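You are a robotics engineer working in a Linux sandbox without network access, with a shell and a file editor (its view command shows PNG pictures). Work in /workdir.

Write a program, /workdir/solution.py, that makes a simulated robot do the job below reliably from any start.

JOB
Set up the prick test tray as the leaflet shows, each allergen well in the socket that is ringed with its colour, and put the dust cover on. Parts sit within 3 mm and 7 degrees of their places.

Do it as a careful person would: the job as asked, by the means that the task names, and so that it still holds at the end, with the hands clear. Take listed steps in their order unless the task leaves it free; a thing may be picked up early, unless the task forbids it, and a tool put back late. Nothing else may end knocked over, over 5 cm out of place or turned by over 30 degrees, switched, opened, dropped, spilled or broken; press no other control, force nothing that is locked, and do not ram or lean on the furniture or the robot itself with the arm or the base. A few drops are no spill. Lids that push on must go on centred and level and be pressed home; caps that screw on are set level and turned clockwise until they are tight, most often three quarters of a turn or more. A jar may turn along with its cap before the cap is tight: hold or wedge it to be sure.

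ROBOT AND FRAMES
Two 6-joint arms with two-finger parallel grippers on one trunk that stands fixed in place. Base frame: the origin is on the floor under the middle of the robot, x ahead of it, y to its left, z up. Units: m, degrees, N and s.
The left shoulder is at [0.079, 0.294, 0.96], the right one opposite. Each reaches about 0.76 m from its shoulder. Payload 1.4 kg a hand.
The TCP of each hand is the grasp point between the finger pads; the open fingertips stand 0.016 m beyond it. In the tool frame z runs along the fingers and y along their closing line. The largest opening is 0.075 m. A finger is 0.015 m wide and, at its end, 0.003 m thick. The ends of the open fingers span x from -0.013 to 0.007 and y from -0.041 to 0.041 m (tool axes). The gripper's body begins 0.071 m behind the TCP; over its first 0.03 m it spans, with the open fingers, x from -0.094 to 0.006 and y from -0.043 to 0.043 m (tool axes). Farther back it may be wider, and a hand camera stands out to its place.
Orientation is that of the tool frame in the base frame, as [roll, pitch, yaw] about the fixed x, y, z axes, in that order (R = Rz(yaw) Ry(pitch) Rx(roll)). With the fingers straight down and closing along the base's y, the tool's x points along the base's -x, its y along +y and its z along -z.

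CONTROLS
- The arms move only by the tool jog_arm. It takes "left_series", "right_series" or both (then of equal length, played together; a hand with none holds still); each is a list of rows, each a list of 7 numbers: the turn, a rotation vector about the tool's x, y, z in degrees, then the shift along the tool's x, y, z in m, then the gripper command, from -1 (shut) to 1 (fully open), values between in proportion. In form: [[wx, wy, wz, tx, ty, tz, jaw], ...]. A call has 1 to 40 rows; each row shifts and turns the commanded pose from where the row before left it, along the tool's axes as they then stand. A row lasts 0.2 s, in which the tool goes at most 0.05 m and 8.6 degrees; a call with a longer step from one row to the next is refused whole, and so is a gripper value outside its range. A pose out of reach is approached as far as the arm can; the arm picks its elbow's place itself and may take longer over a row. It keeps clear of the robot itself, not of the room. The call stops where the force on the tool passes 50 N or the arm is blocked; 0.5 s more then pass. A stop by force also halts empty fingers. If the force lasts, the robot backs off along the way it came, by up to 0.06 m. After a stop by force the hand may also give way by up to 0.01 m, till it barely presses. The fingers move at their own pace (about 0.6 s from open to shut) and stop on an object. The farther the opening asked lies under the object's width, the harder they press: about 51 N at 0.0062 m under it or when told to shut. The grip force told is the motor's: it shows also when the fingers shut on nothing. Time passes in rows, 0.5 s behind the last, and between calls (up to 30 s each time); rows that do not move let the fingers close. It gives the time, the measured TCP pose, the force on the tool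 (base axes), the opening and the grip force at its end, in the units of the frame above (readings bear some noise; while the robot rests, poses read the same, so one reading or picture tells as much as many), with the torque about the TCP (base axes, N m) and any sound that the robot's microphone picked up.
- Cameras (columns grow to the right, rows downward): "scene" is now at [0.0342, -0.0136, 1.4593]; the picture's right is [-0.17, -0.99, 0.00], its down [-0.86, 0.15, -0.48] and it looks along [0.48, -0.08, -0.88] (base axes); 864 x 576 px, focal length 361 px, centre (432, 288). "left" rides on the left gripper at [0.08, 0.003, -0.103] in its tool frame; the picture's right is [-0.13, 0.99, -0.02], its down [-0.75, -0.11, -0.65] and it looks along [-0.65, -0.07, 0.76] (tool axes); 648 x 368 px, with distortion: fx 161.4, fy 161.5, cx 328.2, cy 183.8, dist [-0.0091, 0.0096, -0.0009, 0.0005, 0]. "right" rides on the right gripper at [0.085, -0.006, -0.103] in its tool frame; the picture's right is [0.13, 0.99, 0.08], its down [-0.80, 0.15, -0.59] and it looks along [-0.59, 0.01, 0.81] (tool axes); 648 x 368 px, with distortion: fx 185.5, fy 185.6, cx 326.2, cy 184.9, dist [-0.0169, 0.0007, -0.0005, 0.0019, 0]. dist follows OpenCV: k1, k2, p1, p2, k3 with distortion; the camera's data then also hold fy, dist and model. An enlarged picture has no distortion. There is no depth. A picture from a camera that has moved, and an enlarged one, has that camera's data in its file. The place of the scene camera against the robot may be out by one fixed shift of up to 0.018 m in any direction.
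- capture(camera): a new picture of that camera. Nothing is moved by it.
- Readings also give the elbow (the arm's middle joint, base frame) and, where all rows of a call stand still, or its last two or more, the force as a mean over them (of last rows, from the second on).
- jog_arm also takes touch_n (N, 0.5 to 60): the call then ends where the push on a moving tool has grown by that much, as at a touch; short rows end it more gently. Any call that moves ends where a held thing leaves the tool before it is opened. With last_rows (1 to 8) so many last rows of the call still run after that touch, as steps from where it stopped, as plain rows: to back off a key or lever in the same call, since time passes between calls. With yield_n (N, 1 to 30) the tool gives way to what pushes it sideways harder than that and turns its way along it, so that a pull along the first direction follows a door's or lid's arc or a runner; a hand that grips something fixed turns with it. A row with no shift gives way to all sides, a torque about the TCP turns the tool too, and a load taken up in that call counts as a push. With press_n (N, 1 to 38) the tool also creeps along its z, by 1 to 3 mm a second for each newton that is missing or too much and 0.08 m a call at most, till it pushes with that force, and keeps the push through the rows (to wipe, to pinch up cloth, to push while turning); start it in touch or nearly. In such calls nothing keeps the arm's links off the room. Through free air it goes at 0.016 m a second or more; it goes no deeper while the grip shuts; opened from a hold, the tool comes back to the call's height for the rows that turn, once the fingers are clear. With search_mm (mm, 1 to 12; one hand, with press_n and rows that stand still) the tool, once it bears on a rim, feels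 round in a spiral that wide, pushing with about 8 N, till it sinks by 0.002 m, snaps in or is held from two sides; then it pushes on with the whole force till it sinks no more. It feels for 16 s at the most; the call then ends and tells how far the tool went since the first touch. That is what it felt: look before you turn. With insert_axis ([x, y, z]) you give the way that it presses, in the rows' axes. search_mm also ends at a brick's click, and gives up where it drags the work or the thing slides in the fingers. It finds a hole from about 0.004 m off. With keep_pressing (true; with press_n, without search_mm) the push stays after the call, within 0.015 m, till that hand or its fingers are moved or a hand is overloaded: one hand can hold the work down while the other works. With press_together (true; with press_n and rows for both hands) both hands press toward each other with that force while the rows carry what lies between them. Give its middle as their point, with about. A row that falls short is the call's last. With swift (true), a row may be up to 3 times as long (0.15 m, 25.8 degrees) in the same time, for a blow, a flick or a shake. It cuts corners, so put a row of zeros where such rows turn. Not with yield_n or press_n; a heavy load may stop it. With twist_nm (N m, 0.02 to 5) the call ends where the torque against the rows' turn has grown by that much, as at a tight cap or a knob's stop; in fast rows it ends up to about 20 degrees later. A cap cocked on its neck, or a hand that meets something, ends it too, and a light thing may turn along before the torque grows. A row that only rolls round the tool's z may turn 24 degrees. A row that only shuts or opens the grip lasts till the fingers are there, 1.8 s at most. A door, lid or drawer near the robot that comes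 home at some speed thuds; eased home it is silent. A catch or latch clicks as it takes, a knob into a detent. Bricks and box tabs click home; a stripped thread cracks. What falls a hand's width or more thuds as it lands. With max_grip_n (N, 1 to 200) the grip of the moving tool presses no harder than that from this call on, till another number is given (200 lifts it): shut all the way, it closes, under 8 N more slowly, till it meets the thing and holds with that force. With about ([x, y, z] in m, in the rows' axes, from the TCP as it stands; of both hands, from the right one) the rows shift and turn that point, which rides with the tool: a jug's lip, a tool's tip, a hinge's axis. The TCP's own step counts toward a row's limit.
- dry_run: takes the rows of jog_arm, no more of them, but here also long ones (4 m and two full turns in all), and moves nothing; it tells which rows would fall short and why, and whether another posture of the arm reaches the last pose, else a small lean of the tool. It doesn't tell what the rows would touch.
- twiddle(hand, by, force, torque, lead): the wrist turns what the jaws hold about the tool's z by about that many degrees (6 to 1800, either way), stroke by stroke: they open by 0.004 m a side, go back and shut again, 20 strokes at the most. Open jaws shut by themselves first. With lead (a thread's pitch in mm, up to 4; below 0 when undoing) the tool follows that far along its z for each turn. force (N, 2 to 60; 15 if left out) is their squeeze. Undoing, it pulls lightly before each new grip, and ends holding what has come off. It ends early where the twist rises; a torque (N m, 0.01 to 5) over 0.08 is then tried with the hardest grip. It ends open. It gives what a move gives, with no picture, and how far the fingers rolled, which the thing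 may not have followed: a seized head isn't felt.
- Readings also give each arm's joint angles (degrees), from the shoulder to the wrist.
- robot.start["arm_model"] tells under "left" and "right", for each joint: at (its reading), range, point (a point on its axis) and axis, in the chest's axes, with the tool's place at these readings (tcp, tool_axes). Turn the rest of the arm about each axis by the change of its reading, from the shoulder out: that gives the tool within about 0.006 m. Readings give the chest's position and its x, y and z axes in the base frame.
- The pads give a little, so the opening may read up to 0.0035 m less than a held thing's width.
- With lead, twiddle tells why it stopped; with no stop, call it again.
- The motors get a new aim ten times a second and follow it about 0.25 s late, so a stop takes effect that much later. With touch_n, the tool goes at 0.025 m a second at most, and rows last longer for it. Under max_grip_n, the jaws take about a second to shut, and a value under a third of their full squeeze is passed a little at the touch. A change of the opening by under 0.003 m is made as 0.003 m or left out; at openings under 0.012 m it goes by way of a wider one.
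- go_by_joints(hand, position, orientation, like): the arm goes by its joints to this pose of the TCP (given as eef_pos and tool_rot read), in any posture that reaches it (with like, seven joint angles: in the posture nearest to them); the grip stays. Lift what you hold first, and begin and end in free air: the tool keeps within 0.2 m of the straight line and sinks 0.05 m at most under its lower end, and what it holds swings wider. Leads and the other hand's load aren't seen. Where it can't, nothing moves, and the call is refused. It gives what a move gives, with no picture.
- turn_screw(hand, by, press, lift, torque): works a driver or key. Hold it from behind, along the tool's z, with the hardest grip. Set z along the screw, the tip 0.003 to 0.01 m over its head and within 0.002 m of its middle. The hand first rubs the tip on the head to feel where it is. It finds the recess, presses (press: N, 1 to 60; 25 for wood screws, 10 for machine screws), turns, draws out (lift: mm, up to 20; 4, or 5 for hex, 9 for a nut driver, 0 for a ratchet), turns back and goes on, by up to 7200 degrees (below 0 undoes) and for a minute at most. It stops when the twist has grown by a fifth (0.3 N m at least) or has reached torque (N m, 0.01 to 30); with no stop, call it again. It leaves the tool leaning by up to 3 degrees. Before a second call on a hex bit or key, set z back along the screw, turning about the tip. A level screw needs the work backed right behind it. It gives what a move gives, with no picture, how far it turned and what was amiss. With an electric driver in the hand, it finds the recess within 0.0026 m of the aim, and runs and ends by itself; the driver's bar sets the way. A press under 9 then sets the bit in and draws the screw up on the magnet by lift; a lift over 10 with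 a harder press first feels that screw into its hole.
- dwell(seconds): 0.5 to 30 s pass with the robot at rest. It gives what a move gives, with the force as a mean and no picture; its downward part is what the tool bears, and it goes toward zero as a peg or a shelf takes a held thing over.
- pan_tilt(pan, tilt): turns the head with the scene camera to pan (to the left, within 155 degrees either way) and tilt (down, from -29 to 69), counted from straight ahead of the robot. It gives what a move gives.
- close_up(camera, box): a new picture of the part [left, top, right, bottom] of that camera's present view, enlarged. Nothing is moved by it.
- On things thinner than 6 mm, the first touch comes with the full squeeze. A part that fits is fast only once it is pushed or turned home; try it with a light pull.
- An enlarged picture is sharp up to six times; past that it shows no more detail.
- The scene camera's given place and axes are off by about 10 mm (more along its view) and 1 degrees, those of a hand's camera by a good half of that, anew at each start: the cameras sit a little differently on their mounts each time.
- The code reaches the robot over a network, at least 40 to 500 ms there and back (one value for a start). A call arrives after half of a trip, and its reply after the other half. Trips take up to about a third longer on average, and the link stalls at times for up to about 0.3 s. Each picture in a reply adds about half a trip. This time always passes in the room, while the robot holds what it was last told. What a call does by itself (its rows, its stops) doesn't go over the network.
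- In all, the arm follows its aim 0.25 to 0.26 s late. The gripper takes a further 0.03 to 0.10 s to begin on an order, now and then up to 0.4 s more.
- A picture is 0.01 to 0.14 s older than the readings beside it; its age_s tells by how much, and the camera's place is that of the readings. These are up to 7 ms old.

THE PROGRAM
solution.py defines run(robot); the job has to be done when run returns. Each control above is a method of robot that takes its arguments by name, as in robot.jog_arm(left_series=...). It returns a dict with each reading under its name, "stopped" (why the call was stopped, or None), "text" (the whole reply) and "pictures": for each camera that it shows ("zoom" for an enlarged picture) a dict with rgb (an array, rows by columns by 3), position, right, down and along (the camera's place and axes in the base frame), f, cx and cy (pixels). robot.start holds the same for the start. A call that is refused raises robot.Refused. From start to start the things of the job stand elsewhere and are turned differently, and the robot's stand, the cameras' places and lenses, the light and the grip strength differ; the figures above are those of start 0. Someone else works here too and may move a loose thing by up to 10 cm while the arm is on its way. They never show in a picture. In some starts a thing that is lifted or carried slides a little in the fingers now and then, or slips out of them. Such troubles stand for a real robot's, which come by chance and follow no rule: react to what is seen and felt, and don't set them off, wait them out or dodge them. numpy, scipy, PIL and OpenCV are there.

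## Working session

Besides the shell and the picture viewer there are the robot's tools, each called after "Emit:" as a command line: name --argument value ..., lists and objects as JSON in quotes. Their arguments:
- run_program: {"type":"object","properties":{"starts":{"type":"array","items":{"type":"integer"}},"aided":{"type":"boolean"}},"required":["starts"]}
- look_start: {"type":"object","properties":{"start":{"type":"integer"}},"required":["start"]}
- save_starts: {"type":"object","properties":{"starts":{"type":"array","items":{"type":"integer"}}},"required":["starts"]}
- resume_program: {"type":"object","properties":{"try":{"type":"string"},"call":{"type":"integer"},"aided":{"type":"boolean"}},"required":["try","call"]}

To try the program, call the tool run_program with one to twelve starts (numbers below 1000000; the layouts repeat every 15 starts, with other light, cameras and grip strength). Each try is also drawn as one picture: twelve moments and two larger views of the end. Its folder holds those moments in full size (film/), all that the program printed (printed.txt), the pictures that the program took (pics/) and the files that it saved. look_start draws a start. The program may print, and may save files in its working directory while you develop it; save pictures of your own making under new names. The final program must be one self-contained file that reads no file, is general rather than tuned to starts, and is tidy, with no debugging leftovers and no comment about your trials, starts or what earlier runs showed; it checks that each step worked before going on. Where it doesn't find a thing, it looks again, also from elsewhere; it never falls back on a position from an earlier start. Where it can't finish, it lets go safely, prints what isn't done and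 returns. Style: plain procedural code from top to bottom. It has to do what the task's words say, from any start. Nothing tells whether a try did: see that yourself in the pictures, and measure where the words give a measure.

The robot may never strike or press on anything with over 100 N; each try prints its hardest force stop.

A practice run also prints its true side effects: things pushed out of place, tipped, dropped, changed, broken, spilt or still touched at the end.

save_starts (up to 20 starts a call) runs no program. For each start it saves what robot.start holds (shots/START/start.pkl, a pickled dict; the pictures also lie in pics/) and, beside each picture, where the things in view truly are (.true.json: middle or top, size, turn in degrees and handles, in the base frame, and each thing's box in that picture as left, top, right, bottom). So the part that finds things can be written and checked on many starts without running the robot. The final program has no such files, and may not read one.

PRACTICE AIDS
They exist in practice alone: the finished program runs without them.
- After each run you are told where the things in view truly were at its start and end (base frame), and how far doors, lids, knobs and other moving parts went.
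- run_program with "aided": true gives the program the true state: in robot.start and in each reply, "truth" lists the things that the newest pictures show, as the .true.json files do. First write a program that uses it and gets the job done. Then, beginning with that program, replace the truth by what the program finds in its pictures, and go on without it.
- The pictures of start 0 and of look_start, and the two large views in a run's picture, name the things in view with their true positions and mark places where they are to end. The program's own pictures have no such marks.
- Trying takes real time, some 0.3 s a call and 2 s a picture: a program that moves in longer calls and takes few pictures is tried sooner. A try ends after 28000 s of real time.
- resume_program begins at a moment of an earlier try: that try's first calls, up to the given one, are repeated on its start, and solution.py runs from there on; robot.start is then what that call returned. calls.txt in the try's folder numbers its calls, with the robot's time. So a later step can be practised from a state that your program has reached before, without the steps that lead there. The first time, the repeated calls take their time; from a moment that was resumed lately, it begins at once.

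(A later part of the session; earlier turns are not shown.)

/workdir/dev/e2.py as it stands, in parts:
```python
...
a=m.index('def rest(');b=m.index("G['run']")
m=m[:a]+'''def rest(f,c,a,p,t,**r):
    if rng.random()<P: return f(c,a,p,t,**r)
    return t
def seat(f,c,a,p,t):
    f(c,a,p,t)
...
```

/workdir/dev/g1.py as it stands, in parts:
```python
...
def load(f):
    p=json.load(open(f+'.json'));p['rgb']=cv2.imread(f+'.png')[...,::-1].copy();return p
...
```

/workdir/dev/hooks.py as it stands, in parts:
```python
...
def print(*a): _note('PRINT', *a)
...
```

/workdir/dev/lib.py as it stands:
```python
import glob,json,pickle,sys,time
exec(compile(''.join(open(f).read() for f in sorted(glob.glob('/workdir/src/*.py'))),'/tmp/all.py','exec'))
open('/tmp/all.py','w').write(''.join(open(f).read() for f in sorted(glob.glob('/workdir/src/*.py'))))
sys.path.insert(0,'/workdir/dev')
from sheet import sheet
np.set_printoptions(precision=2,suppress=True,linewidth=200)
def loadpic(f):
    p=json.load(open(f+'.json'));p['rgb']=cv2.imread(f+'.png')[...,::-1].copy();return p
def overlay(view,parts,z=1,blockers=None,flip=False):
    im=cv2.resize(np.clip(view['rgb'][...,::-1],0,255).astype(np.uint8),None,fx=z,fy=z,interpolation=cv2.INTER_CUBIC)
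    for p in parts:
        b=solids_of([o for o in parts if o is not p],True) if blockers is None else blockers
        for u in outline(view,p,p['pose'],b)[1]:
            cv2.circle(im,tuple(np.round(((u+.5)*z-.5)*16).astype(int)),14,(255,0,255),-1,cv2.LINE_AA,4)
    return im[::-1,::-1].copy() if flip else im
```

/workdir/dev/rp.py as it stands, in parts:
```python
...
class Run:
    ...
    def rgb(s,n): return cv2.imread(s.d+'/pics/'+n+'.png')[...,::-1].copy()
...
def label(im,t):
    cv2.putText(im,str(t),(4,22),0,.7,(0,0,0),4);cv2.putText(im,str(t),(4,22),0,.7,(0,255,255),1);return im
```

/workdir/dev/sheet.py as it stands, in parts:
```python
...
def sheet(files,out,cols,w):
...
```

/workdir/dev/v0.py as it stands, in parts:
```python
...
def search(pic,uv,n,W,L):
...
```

```bash
cd /workdir; cp -r src dev/src_019; python3 - <<'E'
import pickle
L=pickle.load(open('runs/019_start2/log.pkl','rb'))
for n,k,r in L['calls'][-6:]:
    print(n,len(r.get('truth') or []),end='; ')
T=[x for n,k,r in L['calls'][-6:] for x in r.get('truth') or []]
print([x for x in T if 'appl' in x['name']][0]);print([x for x in T if 'cover' in x['name']][:1]);print(set(x['name'] for x in T))
E
awk '/== cover/{p=1} p' runs/019_start9/log.txt | sed 's/  */ /g; s/\[ /[/g' | cut -c1-170 | head -60
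```

```text
close_up 16; close_up 16; close_up 16; close_up 16; close_up 16; close_up 16; {'name': 'twin applicator', 'centre': [0.489, 0.074, 0.8], 'size': [0.01, 0.053, 0.048], 'yaw': 87.0, 'tilt': 0, 'foot_top_z': [0.776, 0.824]}
[]
{'guide plate', 'twin applicator', 'allergen well'}
 472 == cover right -88/20>1/20 w42 c0.1 0.05 t=989
 475 approach x1 [-0.4 -0.4 3.2 0.1 -0.1 0.1] F [0.7 0.4 0.3]
 476 resting cove=0.78 [-0.8 0.8 -0.9 -0.1 0.3 0.1]
 477 approach x1 [0.5 -1. 0.5 0.3 -0.1 -0. ] F [-1.1 -0.3 0.7]
 478 grip 42.20 F [-0.3 -0.4 1.2]
 479 lift [-2.8 0.7 37.5 0. 1. 0. ] gap 42.20
 481 approach x1 [-5.6 -2.2 1.6 -0.3 -0.4 0.4] F [-2.6 -1.7 -1.5]
 482 hold cove=0.83 dhold [-0.5 0. -1.5 0.1 0.1 -0. ] tray=0.50 drift [2.2 0.6 0.2 0.4]
 486 SOUND right hand out of reach, approached as far as the arm can: row 4 (row 4: the arm can't take that pose from this posture; short by 0.006 m and 0.0 degr
 486 approach x4 [-4.3 -0.8 47.5 -0.3 -0.1 0.1] F [-2. -0.8 -2.1]
 487 hold cove=0.78 dhold [-1.3 0.5 0.4 -0.4 -1.1 -0. ] tray=0.42 drift [1.2 0.8 1.1 0.5] miss [-1.8 -0.8 59.2 0.2 -1.1 0.1]
 488 SOUND right hand out of reach, approached as far as the arm can: row 1 (row 1: the arm can't take that pose from this posture; short by 0.007 m and 0.0 degr
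 489 SOUND right hand out of reach, approached as far as the arm can: row 1 (row 1: the arm can't take that pose from this posture; short by 0.008 m and 0.0 degr
 490 SOUND right hand out of reach, approached as far as the arm can: row 1 (row 1: the arm can't take that pose from this posture; short by 0.01 m and 0.0 degre
 491 SOUND right hand out of reach, approached as far as the arm can: row 1 (row 1: the arm can't take that pose from this posture; short by 0.008 m and 0.0 degr
 491 approach x4 [-10.4 -3.7 61.1 0.2 -0.7 -0.1] F [0.6 -0.4 -1.9]
 492 hold cove=0.82 dhold [0.1 -0.1 0. -0.1 0. -0. ] tray=0.42 drift [-0.3 0.4 2.1 0.2] miss [-8. -2.9 72.6 0.4 -0.7 0.2]
 493 SOUND right hand out of reach, approached as far as the arm can: row 1 (row 1: the arm can't take that pose from this posture; short by 0.008 m and 0.0 degr
 494 SOUND right hand out of reach, approached as far as the arm can: row 1 (row 1: the arm can't take that pose from this posture; short by 0.008 m and 0.0 degr
 495 SOUND right hand out of reach, approached as far as the arm can: row 1 (row 1: the arm can't take that pose from this posture; short by 0.011 m and 0.0 degr
 496 SOUND right hand out of reach, approached as far as the arm can: row 1 (row 1: the arm can't take that pose from this posture; short by 0.011 m and 0.0 degr
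 496 approach x4 [-12.7 -4.7 76.2 0.6 -1.4 0.4] F [0.8 -0.1 -1.9]
 497 hold cove=0.82 dhold [-0. 0. -0. 0.1 -0. 0. ] tray=0.43 drift [1.3 0.6 1.4 0.3] miss [-12.2 -3.7 89.5 0.6 -1.4 0.3]
 498 SOUND right hand out of reach, approached as far as the arm can: row 1 (row 1: the arm can't take that pose from this posture; short by 0.012 m and 0.0 degr
 499 SOUND right hand out of reach, approached as far as the arm can: row 1 (row 1: the arm can't take that pose from this posture; short by 0.01 m and 0.0 degre
 500 SOUND right hand out of reach, approached as far as the arm can: row 1 (row 1: the arm can't take that pose from this posture; short by 0.011 m and 0.0 degr
 501 SOUND right hand out of reach, approached as far as the arm can: row 1 (row 1: the arm can't take that pose from this posture; short by 0.011 m and 0.0 degr
 501 approach x4 [-19.5 -6.5 86.5 0.5 -1.2 0.3] F [0.4 -0.6 -1.8]
 502 hold cove=0.81 dhold [0. -0. -0. 0. 0. -0.] tray=0.42 drift [0.8 0.7 1.5 0.2] miss [-17.2 -5.7 98.9 0.6 -1.2 0.4]
 503 SOUND right hand out of reach, approached as far as the arm can: row 1 (row 1: the arm can't take that pose from this posture; short by 0.008 m and 0.0 degr
 504 SOUND right hand out of reach, approached as far as the arm can: row 1 (row 1: the arm can't take that pose from this posture; short by 0.013 m and 0.0 degr
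 505 SOUND right hand out of reach, approached as far as the arm can: row 1 (row 1: the arm can't take that pose from this posture; short by 0.012 m and 0.0 degr
 506 SOUND right hand out of reach, approached as far as the arm can: row 1 (row 1: the arm can't take that pose from this posture; short by 0.012 m and 0.0 degr
 506 approach x4 [-26.5 -9.9 99.2 0.6 -0.8 0.3] F [0.7 -0.6 -2.2]
 507 hold cove=0.79 dhold [-0. -0. 0. -0. -0. -0.] tray=0.44 drift [-1.1 0.3 1. 0. ] miss [-23.4 -8.4 112.4 0.6 -0.8 0.5]
 507 PRINT cover: it could not be lined up with its seat
 508 set_aim [0. 0. 0. 0. 0. 0.] -> [0.8 0.3 1.4 0.2 -0.4 0.1] [-0.8 -0.6 -0.6] 1.10
 509 lift [-16.5 -7.3 23.1 -0.5 1. 0.1] gap 42.20
 509 == cover right held>1/19 w42 c0.0 0.04 t=1049
 511 approach x1 [-12.2 -6.2 2.4 0.1 0.6 0.2] F [2.6 1.1 -1.8]
 512 hold cove=0.75 dhold [-0. -0. 0. -0. -0.1 -0. ] tray=0.42 drift [-0.2 0.6 0.6 0.1]
 516 approach x4 [-1.4 -0.4 -2. -0.4 0.5 -0. ] F [1.4 0.5 1.6]
 517 hold cove=0.76 dhold [-1.1 0.4 0.2 -0.3 -0.9 -0.1] tray=0.36 drift [0.4 0.7 2.5 0.2] miss [-1.6 -0.6 8.7 0.1 -0.4 0. ]
 519 approach x2 [-0.9 -0.1 0.7 -0.2 0.2 -0. ] F [2.7 1.3 -1.8]
 520 hold cove=0.78 dhold [-0.3 0. 0.1 0. -0.3 -0. ] tray=0.37 drift [-0.1 3.3 4.2 0.2] miss [-0.4 -2.9 11.5 -0.1 -0. -0.1]
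 522 approach x2 [0.1 0. -2.3 -0.3 0.1 -0.1] F [1.8 0.3 -1. ]
 523 hold cove=0.76 dhold [-0.2 0. 0.1 -0. -0.2 -0. ] tray=0.37 drift [1.9 2.1 3.1 0.2] miss [-1.8 0.8 11.4 -0.3 -0.1 0. ]
 527 approach x4 [-7.5 -2.1 2.4 -0.3 1.3 0.1] F [-0.9 -0.1 2.9]
 528 hold cove=0.74 dhold [-2.7 0.5 0.6 -0.5 -2.1 -0.2]
 528 PRINT cover: the tray is not where it was
 529 set_aim [0. 0. 0. 0. 0. 0.] -> [-1.3 -0.2 -10.1 -0.2 0.9 0. ] [-0.3 0.1 0.5] 2.80
 530 lift [-9.1 -5.3 42.5 0.1 -0.7 -0.1] gap 42.20
 531 SOUND right hand out of reach, approached as far as the arm can: row 1 (row 1: the arm can't take that pose from this posture; short by 0.024 m and 0.0 degr
 538 follow rack=0.88 [0.1 0.1 -0. ]
 538 follow tray=0.60 [0. -1.4 -0.1]
 538 == cover NOPLAN 0.24 t=1118
 538 == SETDOWN right held>90/30 w42 c0.0 stopover t15 0.51
 540 approach x1 [2. -4.7 -8.8 -1.6 0.5 -0.1] F [0.6 1.3 -1.6]
 541 hold cove=0.82 dhold [-0.4 0. 0.1 0.1 -0.3 -0. ]
 542 lower [0.7 -0.7 7. 0.4 -0.8 -0.1] F [0.3 0.2 -1.5]
```

```bash
cd /workdir; awk '/== SETDOWN/{p=1} p' runs/019_start9/log.txt | grep -vE "approach|lift|SOUND|follow" | sed 's/  */ /g; s/\[ /[/g; s/dhold //' | cut -c1-150 | sed -n '4,60p'; python3 - <<'E'
import pickle
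L=pickle.load(open('runs/019_start9/log.pkl','rb'))
for i in (480,485,490,515,526): print(L['calls'][i][2]['right_joint angles'])
E
```

```text
 547 INSPECT cove=0.86 [0.4 2.1 -12.6 -14.1 -0.9 0.7] right [457.8 99.4 749.8] t0 
 547 == cover right 91/50>1/50 w42 c1.3 0.05 t=1140
 551 resting cove=0.79 [0.3 0.1 -0.2 0.1 -0.1 -0.1]
 553 grip 42.20 F [-0.1 -2.3 2.9]
 557 hold cove=0.76 [-0.8 -0. -0.2 0.3 0.1 -0.1] tray=0.51 drift [0. 0.3 -1. -1. ]
 559 hold cove=0.73 [0.1 -0.2 0.1 -0.1 0.1 -0.1] tray=0.53 drift [0.2 -1. -0.6 -0.7] miss [0.4 1.2 11.6 0.1 -0. -0.2]
 561 hold cove=0.73 [-0.1 0.1 -0. 0.1 -0. 0.1] tray=0.52 drift [-0. -0.3 -0.2 -0.9] miss [0.8 -0.9 10.6 -0.1 -0. -0. ]
 562 lower [3.4 0.9 8.6 0.2 -1.2 -0.1] F [-0.1 -0.1 2.4]
 563 hold cove=0.68 [0.1 -0.1 -0.2 -0. 0.2 -0. ] tray=0.52 drift [-0.1 -0.4 -0.8 -0.8] miss [4.9 1.2 9.9 0.1 -1. -0.2]
 566 hold cove=0.74 [0. 0.1 0.1 0. 0. 0. ] tray=0.51 drift [-0. -0.4 -0.5 -0.7] miss [-1.3 0.2 12.2 0. 0.2 -0. ]
 568 hold cove=0.73 [-0. 0. -0.1 0.1 0.1 0. ] tray=0.52 drift [-0.8 -0.7 -0.5 -0.9] miss [0.2 -0.5 12. -0.2 0.4 0.1]
 569 lower [4.1 0.6 9. 0.1 -1.4 -0.3] F [-1.9 0.9 2.1]
 570 hold cove=0.71 [0. -0.3 0. -0.2 -0.1 -0.1] tray=0.52 drift [-1.1 -0.5 -1. -0.9] miss [6.4 0.1 10.3 0.2 -1.5 -0.1]
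 573 hold cove=0.72 [-0. 0.2 0. 0.1 0.1 0.1] tray=0.50 drift [-1. -0.9 -0.3 -1. ] miss [0.2 1.1 10.2 -0.1 -0.1 -0.3]
 575 hold cove=0.72 [0.1 -0. 0. -0. 0. -0.1] tray=0.51 drift [-1. -0.7 -0.2 -1.2] miss [0.3 -0.2 12. 0.2 0.1 0.3]
 576 lower [2.1 0.6 8.3 0.1 -0.9 -0.1] F [-2.2 0. 1.6]
 577 hold cove=0.70 [-0. -0. -0.2 0. 0.1 0. ] tray=0.52 drift [-1.4 -0.4 -0.7 -1.2] miss [4.4 1.1 9.6 0.1 -0.8 -0.2]
 580 hold cove=0.72 [0. 0.1 0.1 -0. -0. 0.1] tray=0.51 drift [-1.7 0.1 -0.9 -1.2] miss [-1.2 -0.9 12.4 -0.3 0.2 0.2]
 582 hold cove=0.73 [0. 0. -0. 0.1 0. -0. ] tray=0.51 drift [-1.3 -0.6 -0.3 -1.3] miss [0.4 0.2 11.8 -0.1 -0. 0. ]
 583 lower [0.4 0.9 7.1 0.1 -0.4 -0.1] F [-2.5 -0.8 2.4]
 584 hold cove=0.72 [-0.1 0.1 0. 0. -0.2 0. ] tray=0.50 drift [-1.4 -0.5 -1. -1.3] miss [0.3 0.4 8.5 0.2 -0.6 -0.1]
 587 hold cove=0.71 [-0.1 0. -0.1 0.1 -0.1 -0. ] tray=0.51 drift [-1.5 -0.2 -0.1 -1.2] miss [-0.5 -0.8 10.7 -0.3 0.2 -0.3]
 589 hold cove=0.75 [0.1 -0. 0.1 -0.1 0. 0. ] tray=0.52 drift [-1.4 -0.5 -0.3 -1.4] miss [-0.1 0.2 10.9 0.3 -0. 0.3]
 590 lower [1.1 0.7 6.9 -0.1 -0.4 0.4] F [-2.6 -0.1 2. ]
 591 hold cove=0.72 [0. -0.1 -0. -0. 0. -0. ] tray=0.51 drift [-1.3 -0.5 -1.1 -1.4] miss [0.9 1.2 8.3 -0. -0.4 0.4]
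 594 hold cove=0.72 [0.1 -0. -0.1 -0. 0.2 -0. ] tray=0.51 drift [-1.7 -0.5 -0.2 -1.4] miss [-0.4 -0.6 10.6 -0.3 0.2 -0. ]
 595 lower [3.9 3. 9.1 0.2 -1. 0.1] F [0.8 0.9 2.5]
 596 hold cove=0.70 [0. -0.2 -0.1 -0.1 0. -0.1] tray=0.52 drift [-1.7 0.2 -0.1 -1.5] miss [6. 1.5 9.6 0.2 -0.9 0.3]
 597 PRINT cover: it did not go into its seat
 598 set_aim [0. 0. 0. 0. 0. 0.] -> [-3.9 -1.4 -4.9 -0.3 1. 0.1] [-0.3 -0.3 -1.4] 0.80
 599 == cover right held>1/51 w42 c0.0 0.04 t=1238
 602 hold cove=0.74 [-0.1 0.1 0.1 0. -0.2 0.1] tray=0.48 drift [0.1 -0.9 -1. -0.6]
 605 hold cove=0.72 [0.1 0.1 -0.1 0.1 0.3 -0. ] tray=0.46 drift [-0.3 -0.2 -0.5 -0.5] miss [0.9 -0.5 12.1 -0.2 0.5 -0.3]
 608 hold cove=0.67 [-0. -0.1 -0. -0.1 -0.1 -0. ] tray=0.48 drift [-0.2 -0.4 -0.7 -0.3] miss [0. 1.5 12.7 0.2 -0.1 0. ]
 610 hold cove=0.69 [0. -0. 0. -0. 0. -0.] tray=0.47 drift [0.1 -1.2 -0.6 -0.2] miss [0.1 1.3 12.7 0. -0.2 -0.2]
 611 lower [-0.3 1.9 1.6 0.1 -0.3 -0.2] F [0. -0.9 -1. ]
 612 lower [-0.3 2.6 3.8 0.1 -0.4 -0.2] F [0.1 0.4 -0.3]
 613 hold cove=0.69 [-0. 0.1 -0. 0.1 -0.1 0. ] tray=0.45 drift [-0.8 -0.1 -0.6 -0.6] miss [1.1 1.6 1.9 0. -0.5 0.2]
 616 tray=0.40 drift [0.2 0.4 1.1 -0.7]
 616 seated tray=0.40 cove=0.67 [0.2 0.3 0. -0.7 -0.9 -0.5]
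 624 survey 1.41 [('red', '[583. -37. 773.]t0'), ('brow', '[584. -72. 773.]t1'), ('gree', '[585. -106. 773.]t1'), ('oran', '[585. -141. 773.]t1'), ('b
 624 PRINT The tray is set up and covered.
[22.6, 63.2, 0.0, 21.8, 72.9, 97.8, 21.4]
[22.7, 66.7, 0.0, 17.8, 73.7, 97.8, 21.4]
[22.7, 65.9, 0.0, 15.7, 76.9, 97.7, 21.6]
[22.6, 60.1, 0.0, 42.6, 57.2, 97.8, 22.0]
[22.7, 74.2, 0.0, 12.0, 75.7, 97.3, 22.1]
```

```bash
cd /workdir/dev; cat > ends.py <<'E'
# ends.py RUNPREFIX : the tray in the last overview of each try
from rp import *
ims=[]
for d in sorted(glob.glob('/workdir/runs/%s_start*'%sys.argv[1]),key=lambda d:int(d.split('start')[1])):
    R=Run(os.path.basename(d));n=[n for n in R.file if R.calls[n-1][1].get('camera')!='scene'][-1]
    ims.append(label(np.ascontiguousarray(cv2.resize(R.rgb(R.file[n]),(648,368))[::-1,::-1,::-1]),d.split('start')[1]))
sheet(ims,'/tmp/a.png',3,480)
E
python3 ends.py 019
```

```text
(no output)
```

View /tmp/a.png

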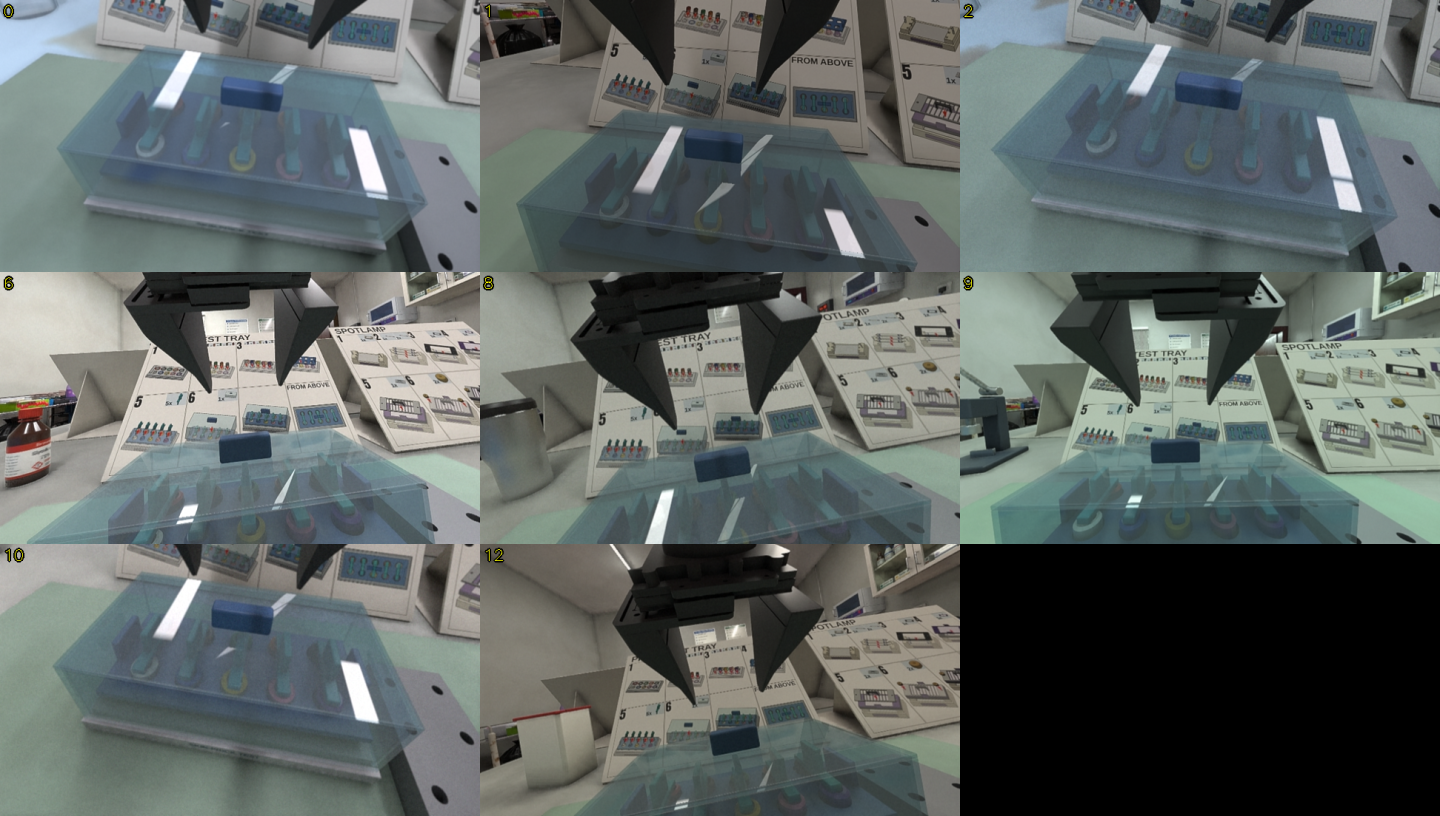

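```bash
cd /workdir/dev; cat > st.py <<'E'
# st.py RUNPREFIX.. : insertion statistics
import re,glob,sys,pickle,numpy as np
for pre in sys.argv[1:]:
  for d in sorted(glob.glob('/workdir/runs/%s_start*'%pre),key=lambda d:int(d.split('start')[1])):
    M=[];feel=[]
    for l in open(d+'/log.txt'):
        m=re.match(r'\s*(\d+) == (\w+) \w+ \S+>-?\d+/(-?\d+)',l)
        if m: M.append(dict(k=m[2],lean=m[3],p=0,stop='stopover' in l,low=False,yaw=[]))
        elif M:
            if 'lower' in l: M[-1]['p']+=not M[-1]['low'];M[-1]['low']=True
            elif 'hold' in l: M[-1]['low']=False
            m=re.search(r'drift \[([^]]*)\]',l)
            if m: M[-1]['yaw'].append(float(m[1].split()[-1]))
            m=re.search(r'FEEL.* t ([\d.]+)',l)
            if m: feel.append(round(float(m[1])))
    f=lambda ks:''.join(str(m['p']) for m in M if (m['k'] in ks if ks else m['k'] not in('plate','applicator','cover','SETDOWN')) and not m['stop'])
    L=pickle.load(open(d+'/log.pkl','rb'));e=sorted(r[s+'_joint angles'][3] for n,k,r in L['calls'] if n=='jog_arm' and r for s in('left','right') if s+'_series' in k)
    print(d[-11:],'wells',f(()),'feel',feel,'plate',f(['plate']),'app',f(['applicator']),'cover',f(['cover']),[(m['lean'],m['yaw'][-2:]) for m in M if m['k']=='cover'],'elbow',round(e[0]),round(e[10]))
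E
python3 st.py 018 019 | sed 's/, /,/g' | tail -15
```

```text
/018_start3 wells 1111111111 feel [3,3,16,5] plate 1 app 11111 cover 1 [('50',[0.7,0.6])] elbow 18 36
/018_start4 wells 11211111101 feel [19,21,4,20,4,5] plate 1 app 11111 cover 3 [('20',[-0.2,-0.1])] elbow 25 41
/018_start5 wells 11111110111 feel [3,20,10] plate 1 app 11111 cover 1 [('20',[0.0,0.2])] elbow 40 51
/018_start7 wells 11101111111 feel [6] plate 1 app 11111 cover 1 [('10',[-0.1,0.0])] elbow 45 54
018_start11 wells 11111101111 feel [] plate 1 app 11111 cover 2 [('20',[-0.0,-0.1])] elbow 18 35
018_start13 wells 110111101111 feel [2] plate 1 app 11111 cover 1 [('20',[-0.1,-0.0])] elbow 34 54
018_start14 wells 1111111111 feel [20,9,8,12,13,7] plate 1 app 11111 cover 2 [('30',[-0.4,-0.4])] elbow 32 43
/019_start0 wells 1111111111 feel [13,5,9,8] plate 1 app 11111 cover 4 [('20',[-0.1,-0.1])] elbow 14 42
/019_start1 wells 1111111111 feel [4,3] plate 1 app 11111 cover 1 [('30',[0.0,0.1])] elbow 15 34
/019_start2 wells 1111111111 feel [] plate 1 app 11111 cover 2 [('20',[0.1,0.1])] elbow 20 42
/019_start6 wells 011011111111 feel [19,4] plate 1 app 11111 cover 1 [('50',[0.5,0.7])] elbow 29 38
/019_start8 wells 1111121111 feel [4,18,4] plate 01 app 11111 cover 1 [('40',[0.3,0.1])] elbow 30 50
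/019_start9 wells 1111121321 feel [10,11,18,18,18,18,8] plate 1 app 11111 cover 0061 [('20',[0.2,0.0]),('19',[0.2,0.2]),('50',[-1.4,-1.5]),('51',[-0.6,-0.7])] elbow 12 16
019_start10 wells 111111106111 feel [18,18,18,18,18,18,4,3] plate 1 app 11111 cover 1 [('20',[0.2,0.1])] elbow 37 49
019_start12 wells 1112111121 feel [18,19,18,12,4,18,6] plate 1 app 11111 cover 1 [('50',[1.1,0.9])] elbow 31 42
```

```bash
cd /workdir; c(){ sed 's/  */ /g; s/\[ /[/g; s/dhold //; s/-0\. /0 /g; s/ 0\. / 0 /g' | cut -c1-140; }; awk '/== yellow/{p=1} /== pink/{p=0} p' runs/019_start10/log.txt | grep -vE "approach|lift|grip|resting" | c | sed -n '1,24p;44,56p'
```

```text
 218 == yellow right 35/40>48/40 w19 c0.8 0.10 t=497
 231 hold well=0.63 [-2.2 -0.1 -3.6 0.2 8.1 -0.2]
 231 PRINT yellow well: it slid in the fingers
 232 set_aim [0. 0 0. 0 0. 0.] -> [0.2 -0.2 0.2 0.1 -0.1 -0.1] [0. -0.1 0.6] 1.30
 233 == yellow right held>23/49 w19 c0.0 0.07 t=539
 236 hold well=0.62 [-0.1 -0.2 0 0.2 0.3 -0.2] tray=0.78 drift [1. 0.3 -1.4 -0.5]
 238 hold well=0.73 [-0.3 0.4 0.4 0 0.1 0 ] tray=0.77 drift [0.7 1.3 -1.7 -0.2] miss [-0.3 -0.8 20.4 0 0.2 0 ]
 239 lower [4. 0.4 7.7 0.5 -1.2 -0.9] F [-2.3 -0.8 4. ]
 241 set_aim [3.1 3.8 1. -6.2 5.3 -1. ] -> [3.2 4.2 2.6 -5.6 5.1 -0.8] [-1. -1.7 -0.8] 1.00
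 241 FEEL [1.2 -2.7 0.9 -0.1 1.3 0.6] [-1. -1.7 -0.8] t 18.00 
 242 hold well=0.68 [0. -0.1 0 0 0.1 0 ] tray=0.76 drift [1.1 1.8 -1.9 -0.1] miss [4.8 -2.8 16.2 0.3 0.1 -0.4]
 245 hold well=0.74 [0 0 0. 0 0. -0.] tray=0.79 drift [0.9 1.3 -1.9 -0.1] miss [0.4 0.9 21.5 -0.1 0.2 0.1]
 246 lower [3.7 2. 7.9 0.7 -1.2 -0.1] F [-0.1 -1.5 3.4]
 248 set_aim [3.2 3.4 1. -5.5 5.4 -0.6] -> [3.9 4.6 2.9 -5.1 4.9 -0.2] [-0.9 -1.2 -0.2] 1.10
 248 FEEL [0.6 -2.9 0.6 -0.3 0.6 0.4] [-0.9 -1.2 -0.2] t 18.20 
 249 hold well=0.70 [0.1 0 0 0 0 0. ] tray=0.77 drift [1.9 1.2 -2. -0.1] miss [3.3 -0.6 16. 0.4 -0.5 0.3]
 252 hold well=0.69 [0 0 0. 0 0. -0.] tray=0.78 drift [0.7 1.8 -2. -0.1] miss [1.4 -0.7 21.1 -0.2 0.1 0.4]
 254 hold well=0.71 [-0.1 0 0.2 0 0 0 ] tray=0.77 drift [0.9 1.5 -1.8 0 ] miss [-0.4 0.4 20. -0.2 -0.2 -0.1]
 255 lower [3.6 2.2 8.2 0.5 -1.3 -0.5] F [0.7 -0.3 4.2]
 257 set_aim [3.1 3.9 1.1 -6.2 5.3 -1.2] -> [3.8 4.8 2.9 -5.7 4.8 -1. ] [-0.6 -1.1 0 ] 1.10
 257 FEEL [1.1 -4.4 0.6 0.1 0.9 0.3] [-0.6 -1.1 0 ] t 18.20 
 258 hold well=0.70 [0. -0.1 0 0 0 0. ] tray=0.76 drift [0.7 2.4 -1.8 0 ] miss [5.7 -2.3 16.2 0.7 -0.3 -0.2]
 262 hold well=0.70 [0.2 0 -0.2 0 0. 0 ] tray=0.76 drift [1.3 1.6 -1.8 -0.1] miss [-0.9 1. 20. -0.2 -0.1 0.1]
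 264 hold well=0.73 [-0.1 0 0.1 0.1 -0.1 -0.1] tray=0.76 drift [1. 1.5 -1.8 0 ] miss [0.9 0.3 19.9 -0.2 -0.1 0.1]
 294 hold well=0.70 [0.1 0 0 0.1 0.3 -0.1] tray=0.81 drift [1.6 1.6 -0.8 -0.3] miss [-0.1 0.7 19.5 -0.1 0.4 0.2]
 295 lower [0.1 -0.1 -0.2 0 0 -0.2] F [-0.1 -0.3 -0.1]
 296 lower [0.1 0.2 1.8 0.2 -0.1 -0.2] F [-2. 0.4 2.6]
 297 hold well=0.80 [-1. 0 0.7 -0.4 -2. 0.4] tray=0.73 drift [2.2 1.8 -1. -0.1] miss [0.7 0 0.2 0.7 -2.1 -0.4]
 300 tray=0.76 drift [1.9 2.4 0.2 -0.4]
 300 seated tray=0.76 well=0.82 [0.3 0 0.1 -0.2 -0.9 0 ]
```

```bash
cd /workdir; ls; wc -l src/*; cat src/44_motion.py
```

```text
__pycache__
cal
dev
pics
runs
shots
solution.py
src
start0
survey
   78 src/10_base.py
  143 src/20_shapes.py
  162 src/30_vision.py
   51 src/40_kinematics.py
   80 src/42_room.py
  136 src/44_motion.py
  279 src/50_survey.py
  173 src/60_calibrate.py
  172 src/70_plan.py
  106 src/75_sight.py
  157 src/80_handle.py
   75 src/85_find.py
  107 src/90_run.py
 1719 total


# ---------------------------------------------------------------- moving an arm

FULL_GAP = 0.075
# Expected size of each error of an arm: joint zeros, sag per N m, play, the camera's turn and shift, the hand's shift.
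ERROR_SIZES = np.r_[np.radians([0.7, 1, 1, 4, 3, 3]), np.radians([0, 0.1, 0.15, 0.7, 0.7, 0.7]),
                    np.radians([0.2] * 6), np.radians([0.6] * 3), [3 * MM] * 3, [12 * MM] * 3]
PLAY_TRAVEL = np.radians(0.3)
# The hand's shift fades toward full stretch, where it would take more than this angle at a joint.
SHIFT_ANGLE = np.radians(9)


def make_arm(start, side):
    arm = dict(side=side, base=SHOULDER * (1, SIDES[side], 1) + start["chest position"], jaw=1.0, held=None,
               errors=np.zeros(len(ERROR_SIZES)), play=np.zeros(6), lag=np.zeros(6), drift=np.eye(4),
               parked=False, balance=1.0, tried=[])
    take_readings(arm, start)
    mount = inv(arm["read"]) @ camera_pose(start["pictures"][side])
    return dict(arm, aim=arm["read"], mount=mount, eye=mount)


def take_readings(arm, reply):
    side = arm["side"]
    rot = Rotation.from_euler("xyz", reply[side + "_tool_rot"], degrees=True).as_matrix()
    arm["read"], arm["gap"] = pose(rot, reply[side + "_eef_pos"]), reply[side + "_finger_gap"]
    arm["joints"], arm["posture"] = joints_for(arm, arm["read"]), list(reply[side + "_joint angles"])


def gravity_loads(arm, joints):
    """Roughly the torque with which the arm's own weight turns each joint."""
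    frames = link_frames(arm, joints)
    ends = [t[..., :3, 3] for t in frames]
    weights = [(12, (ends[0] + ends[1]) / 2), (8, (ends[1] + ends[2]) / 2), (4.5, ends[3]), (3.5, ends[4]),
               (6, ends[5] + frames[5][..., :3, :3] @ (-0.035, 0, -0.1))]
    loads = np.zeros_like(joints)
    for k in range(1, 6):
        torque = sum(np.cross(middle - ends[k - 1], -weight * UP) for weight, middle in weights[k - 1:])
        loads[..., k] = (torque * frames[k][..., :3, CHAIN[k][0]]).sum(-1)
    return loads


def camera_at(arm, joints, loads, play, errors):
    """Where the hand's camera truly is when the motors read these joint angles."""
    bent = joints + errors[:6] + errors[6:12] * loads + errors[12:18] * play
    further = joints_for(arm, shift(*errors[24:]) @ link_frames(arm, bent)[-1]) - bent
    further /= np.maximum(np.abs(further).max(-1, keepdims=True) / SHIFT_ANGLE, 1)
    return link_frames(arm, bent + further)[-1] @ nudged(arm["mount"], errors[18:24])


def true_tool(arm, joints=None):
    """Where the fingers truly are at these readings, or now."""
    joints = arm["joints"] if joints is None else joints
    return camera_at(arm, joints, gravity_loads(arm, joints), arm["play"], arm["errors"]) @ inv(arm["eye"])


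def reading_for(arm, tool, rounds=8):
    """The pose that the motors read when the fingers truly have this one."""
    read = tool
    for _ in range(rounds):
        joints = joints_for(arm, read)
        read = tool @ np.linalg.inv(true_tool(arm, joints)) @ link_frames(arm, joints)[-1]
    return read


def landing(cell, part, place):
    """Where the part first touches something when it falls from this pose."""
    lacking = lacking_height(height_map(cell, known_parts(cell, part)), apply(place, surface_points(part)))
    return shift(0, 0, min(lacking[0], 0)) @ place


def drive(cell, arm, aims, step=0.035, **options):
    """Leads the commanded pose through the aims, and checks that nothing stopped the hand or left it."""
    rows = []
    for aim in aims:
        way = offset(arm["aim"], aim)
        count = int(max(np.linalg.norm(way[3:]) / step, np.degrees(np.linalg.norm(way[:3])) / 7.5)) + 1
        line = [nudged(arm["aim"], way * k / count) for k in range(count + 1)]
        moves = [inv(a) @ b for a, b in zip(line, line[1:])]
        rows += [[float(v) for v in (*np.degrees(turn_vec(m)), *m[:3, 3], arm["jaw"])] for m in moves]
        turned = joints_for(arm, aim) - joints_for(arm, arm["aim"])
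        arm.update(aim=aim, play=np.clip(arm["play"] - turned / PLAY_TRAVEL, -1, 1), parked=False)
    for first in range(0, len(rows), 40):
        reply = cell["robot"].jog_arm(**{arm["side"] + "_series": rows[first:first + 40]}, **options)
        take_readings(arm, reply)
        dropped = arm["held"] and (arm["gap"] < arm["width"] / 2 or "left the tool" in str(reply["stopped"]))
        if dropped or reply["stopped"] or "press_n" in options:
            arm.update(aim=arm["read"], lag=np.zeros(6))
        if dropped:
            arm["held"].update(pose=landing(cell, arm["held"], true_tool(arm) @ arm["hold"]), doubtful=True)
            arm["held"] = None
            raise Mishap("it slipped out of the fingers")
        if reply["stopped"] and "press_n" not in options:
            raise Mishap(f"the hand was stopped: {reply['stopped']}")
    return reply


def set_aim(cell, arm, aim):
    """Commands a pose nearby outright, wherever the commanded pose may have got to."""
    angles = Rotation.from_matrix(aim[:3, :3]).as_euler("xyz", degrees=True)
    take_readings(arm, cell["robot"].go_by_joints(hand=arm["side"], position=aim[:3, 3].tolist(),
                                                  orientation=angles.tolist(), like=arm["posture"]))
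    arm["aim"] = aim


def set_gap(cell, arm, gap, **options):
    arm["jaw"] = float(np.clip(2 * gap / FULL_GAP - 1, -1, 1))
    drive(cell, arm, [arm["aim"]] * 2, **options)


def carried_points(arm):
    pts = hand_points(arm, arm["gap"])
    return np.vstack([pts, apply(arm["hold"], surface_points(arm["held"]))]) if arm["held"] else pts


def travel(cell, arm, goal, heights):
    """Takes the hand straight up, over everything on the way, and to rest above the goal."""
    arm.update(aim=arm["read"], lag=np.zeros(6), drift=np.eye(4))
    end = joints_for(arm, reading_for(arm, goal))
    count = int(np.abs(np.degrees(end - arm["joints"]) / (1, 1.5, 2, 3, 3, 3)).max()) + 2
    joints = np.linspace(arm["joints"], end, count)
    tools, reads = true_tool(arm, joints), link_frames(arm, joints)[-1]
    lacking = lacking_height(heights, swept(tools, carried_points(arm)))
    level = reads[:, 2, 3] + np.clip(np.minimum(lacking[:, -2], lacking[:, -4] + 0.05), 0, 0.2)
    reads[:, 2, 3] = np.minimum(np.maximum.accumulate(level), np.maximum.accumulate(level[::-1])[::-1])
    drive(cell, arm, [reads[0], *reads[::3], reads[-1]])


def park(cell, arm):
    """Puts the hand out of the other arm's way and out of the scene camera's view."""
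    place = tool_pose(0, 0, (0.27, 0.42 * SIDES[arm["side"]], 1.0))
    if not arm["parked"]:
        if "mat" in cell:
            travel(cell, arm, place, height_map(cell, [], 0.11))
        set_aim(cell, arm, place)
        arm["parked"] = True
```

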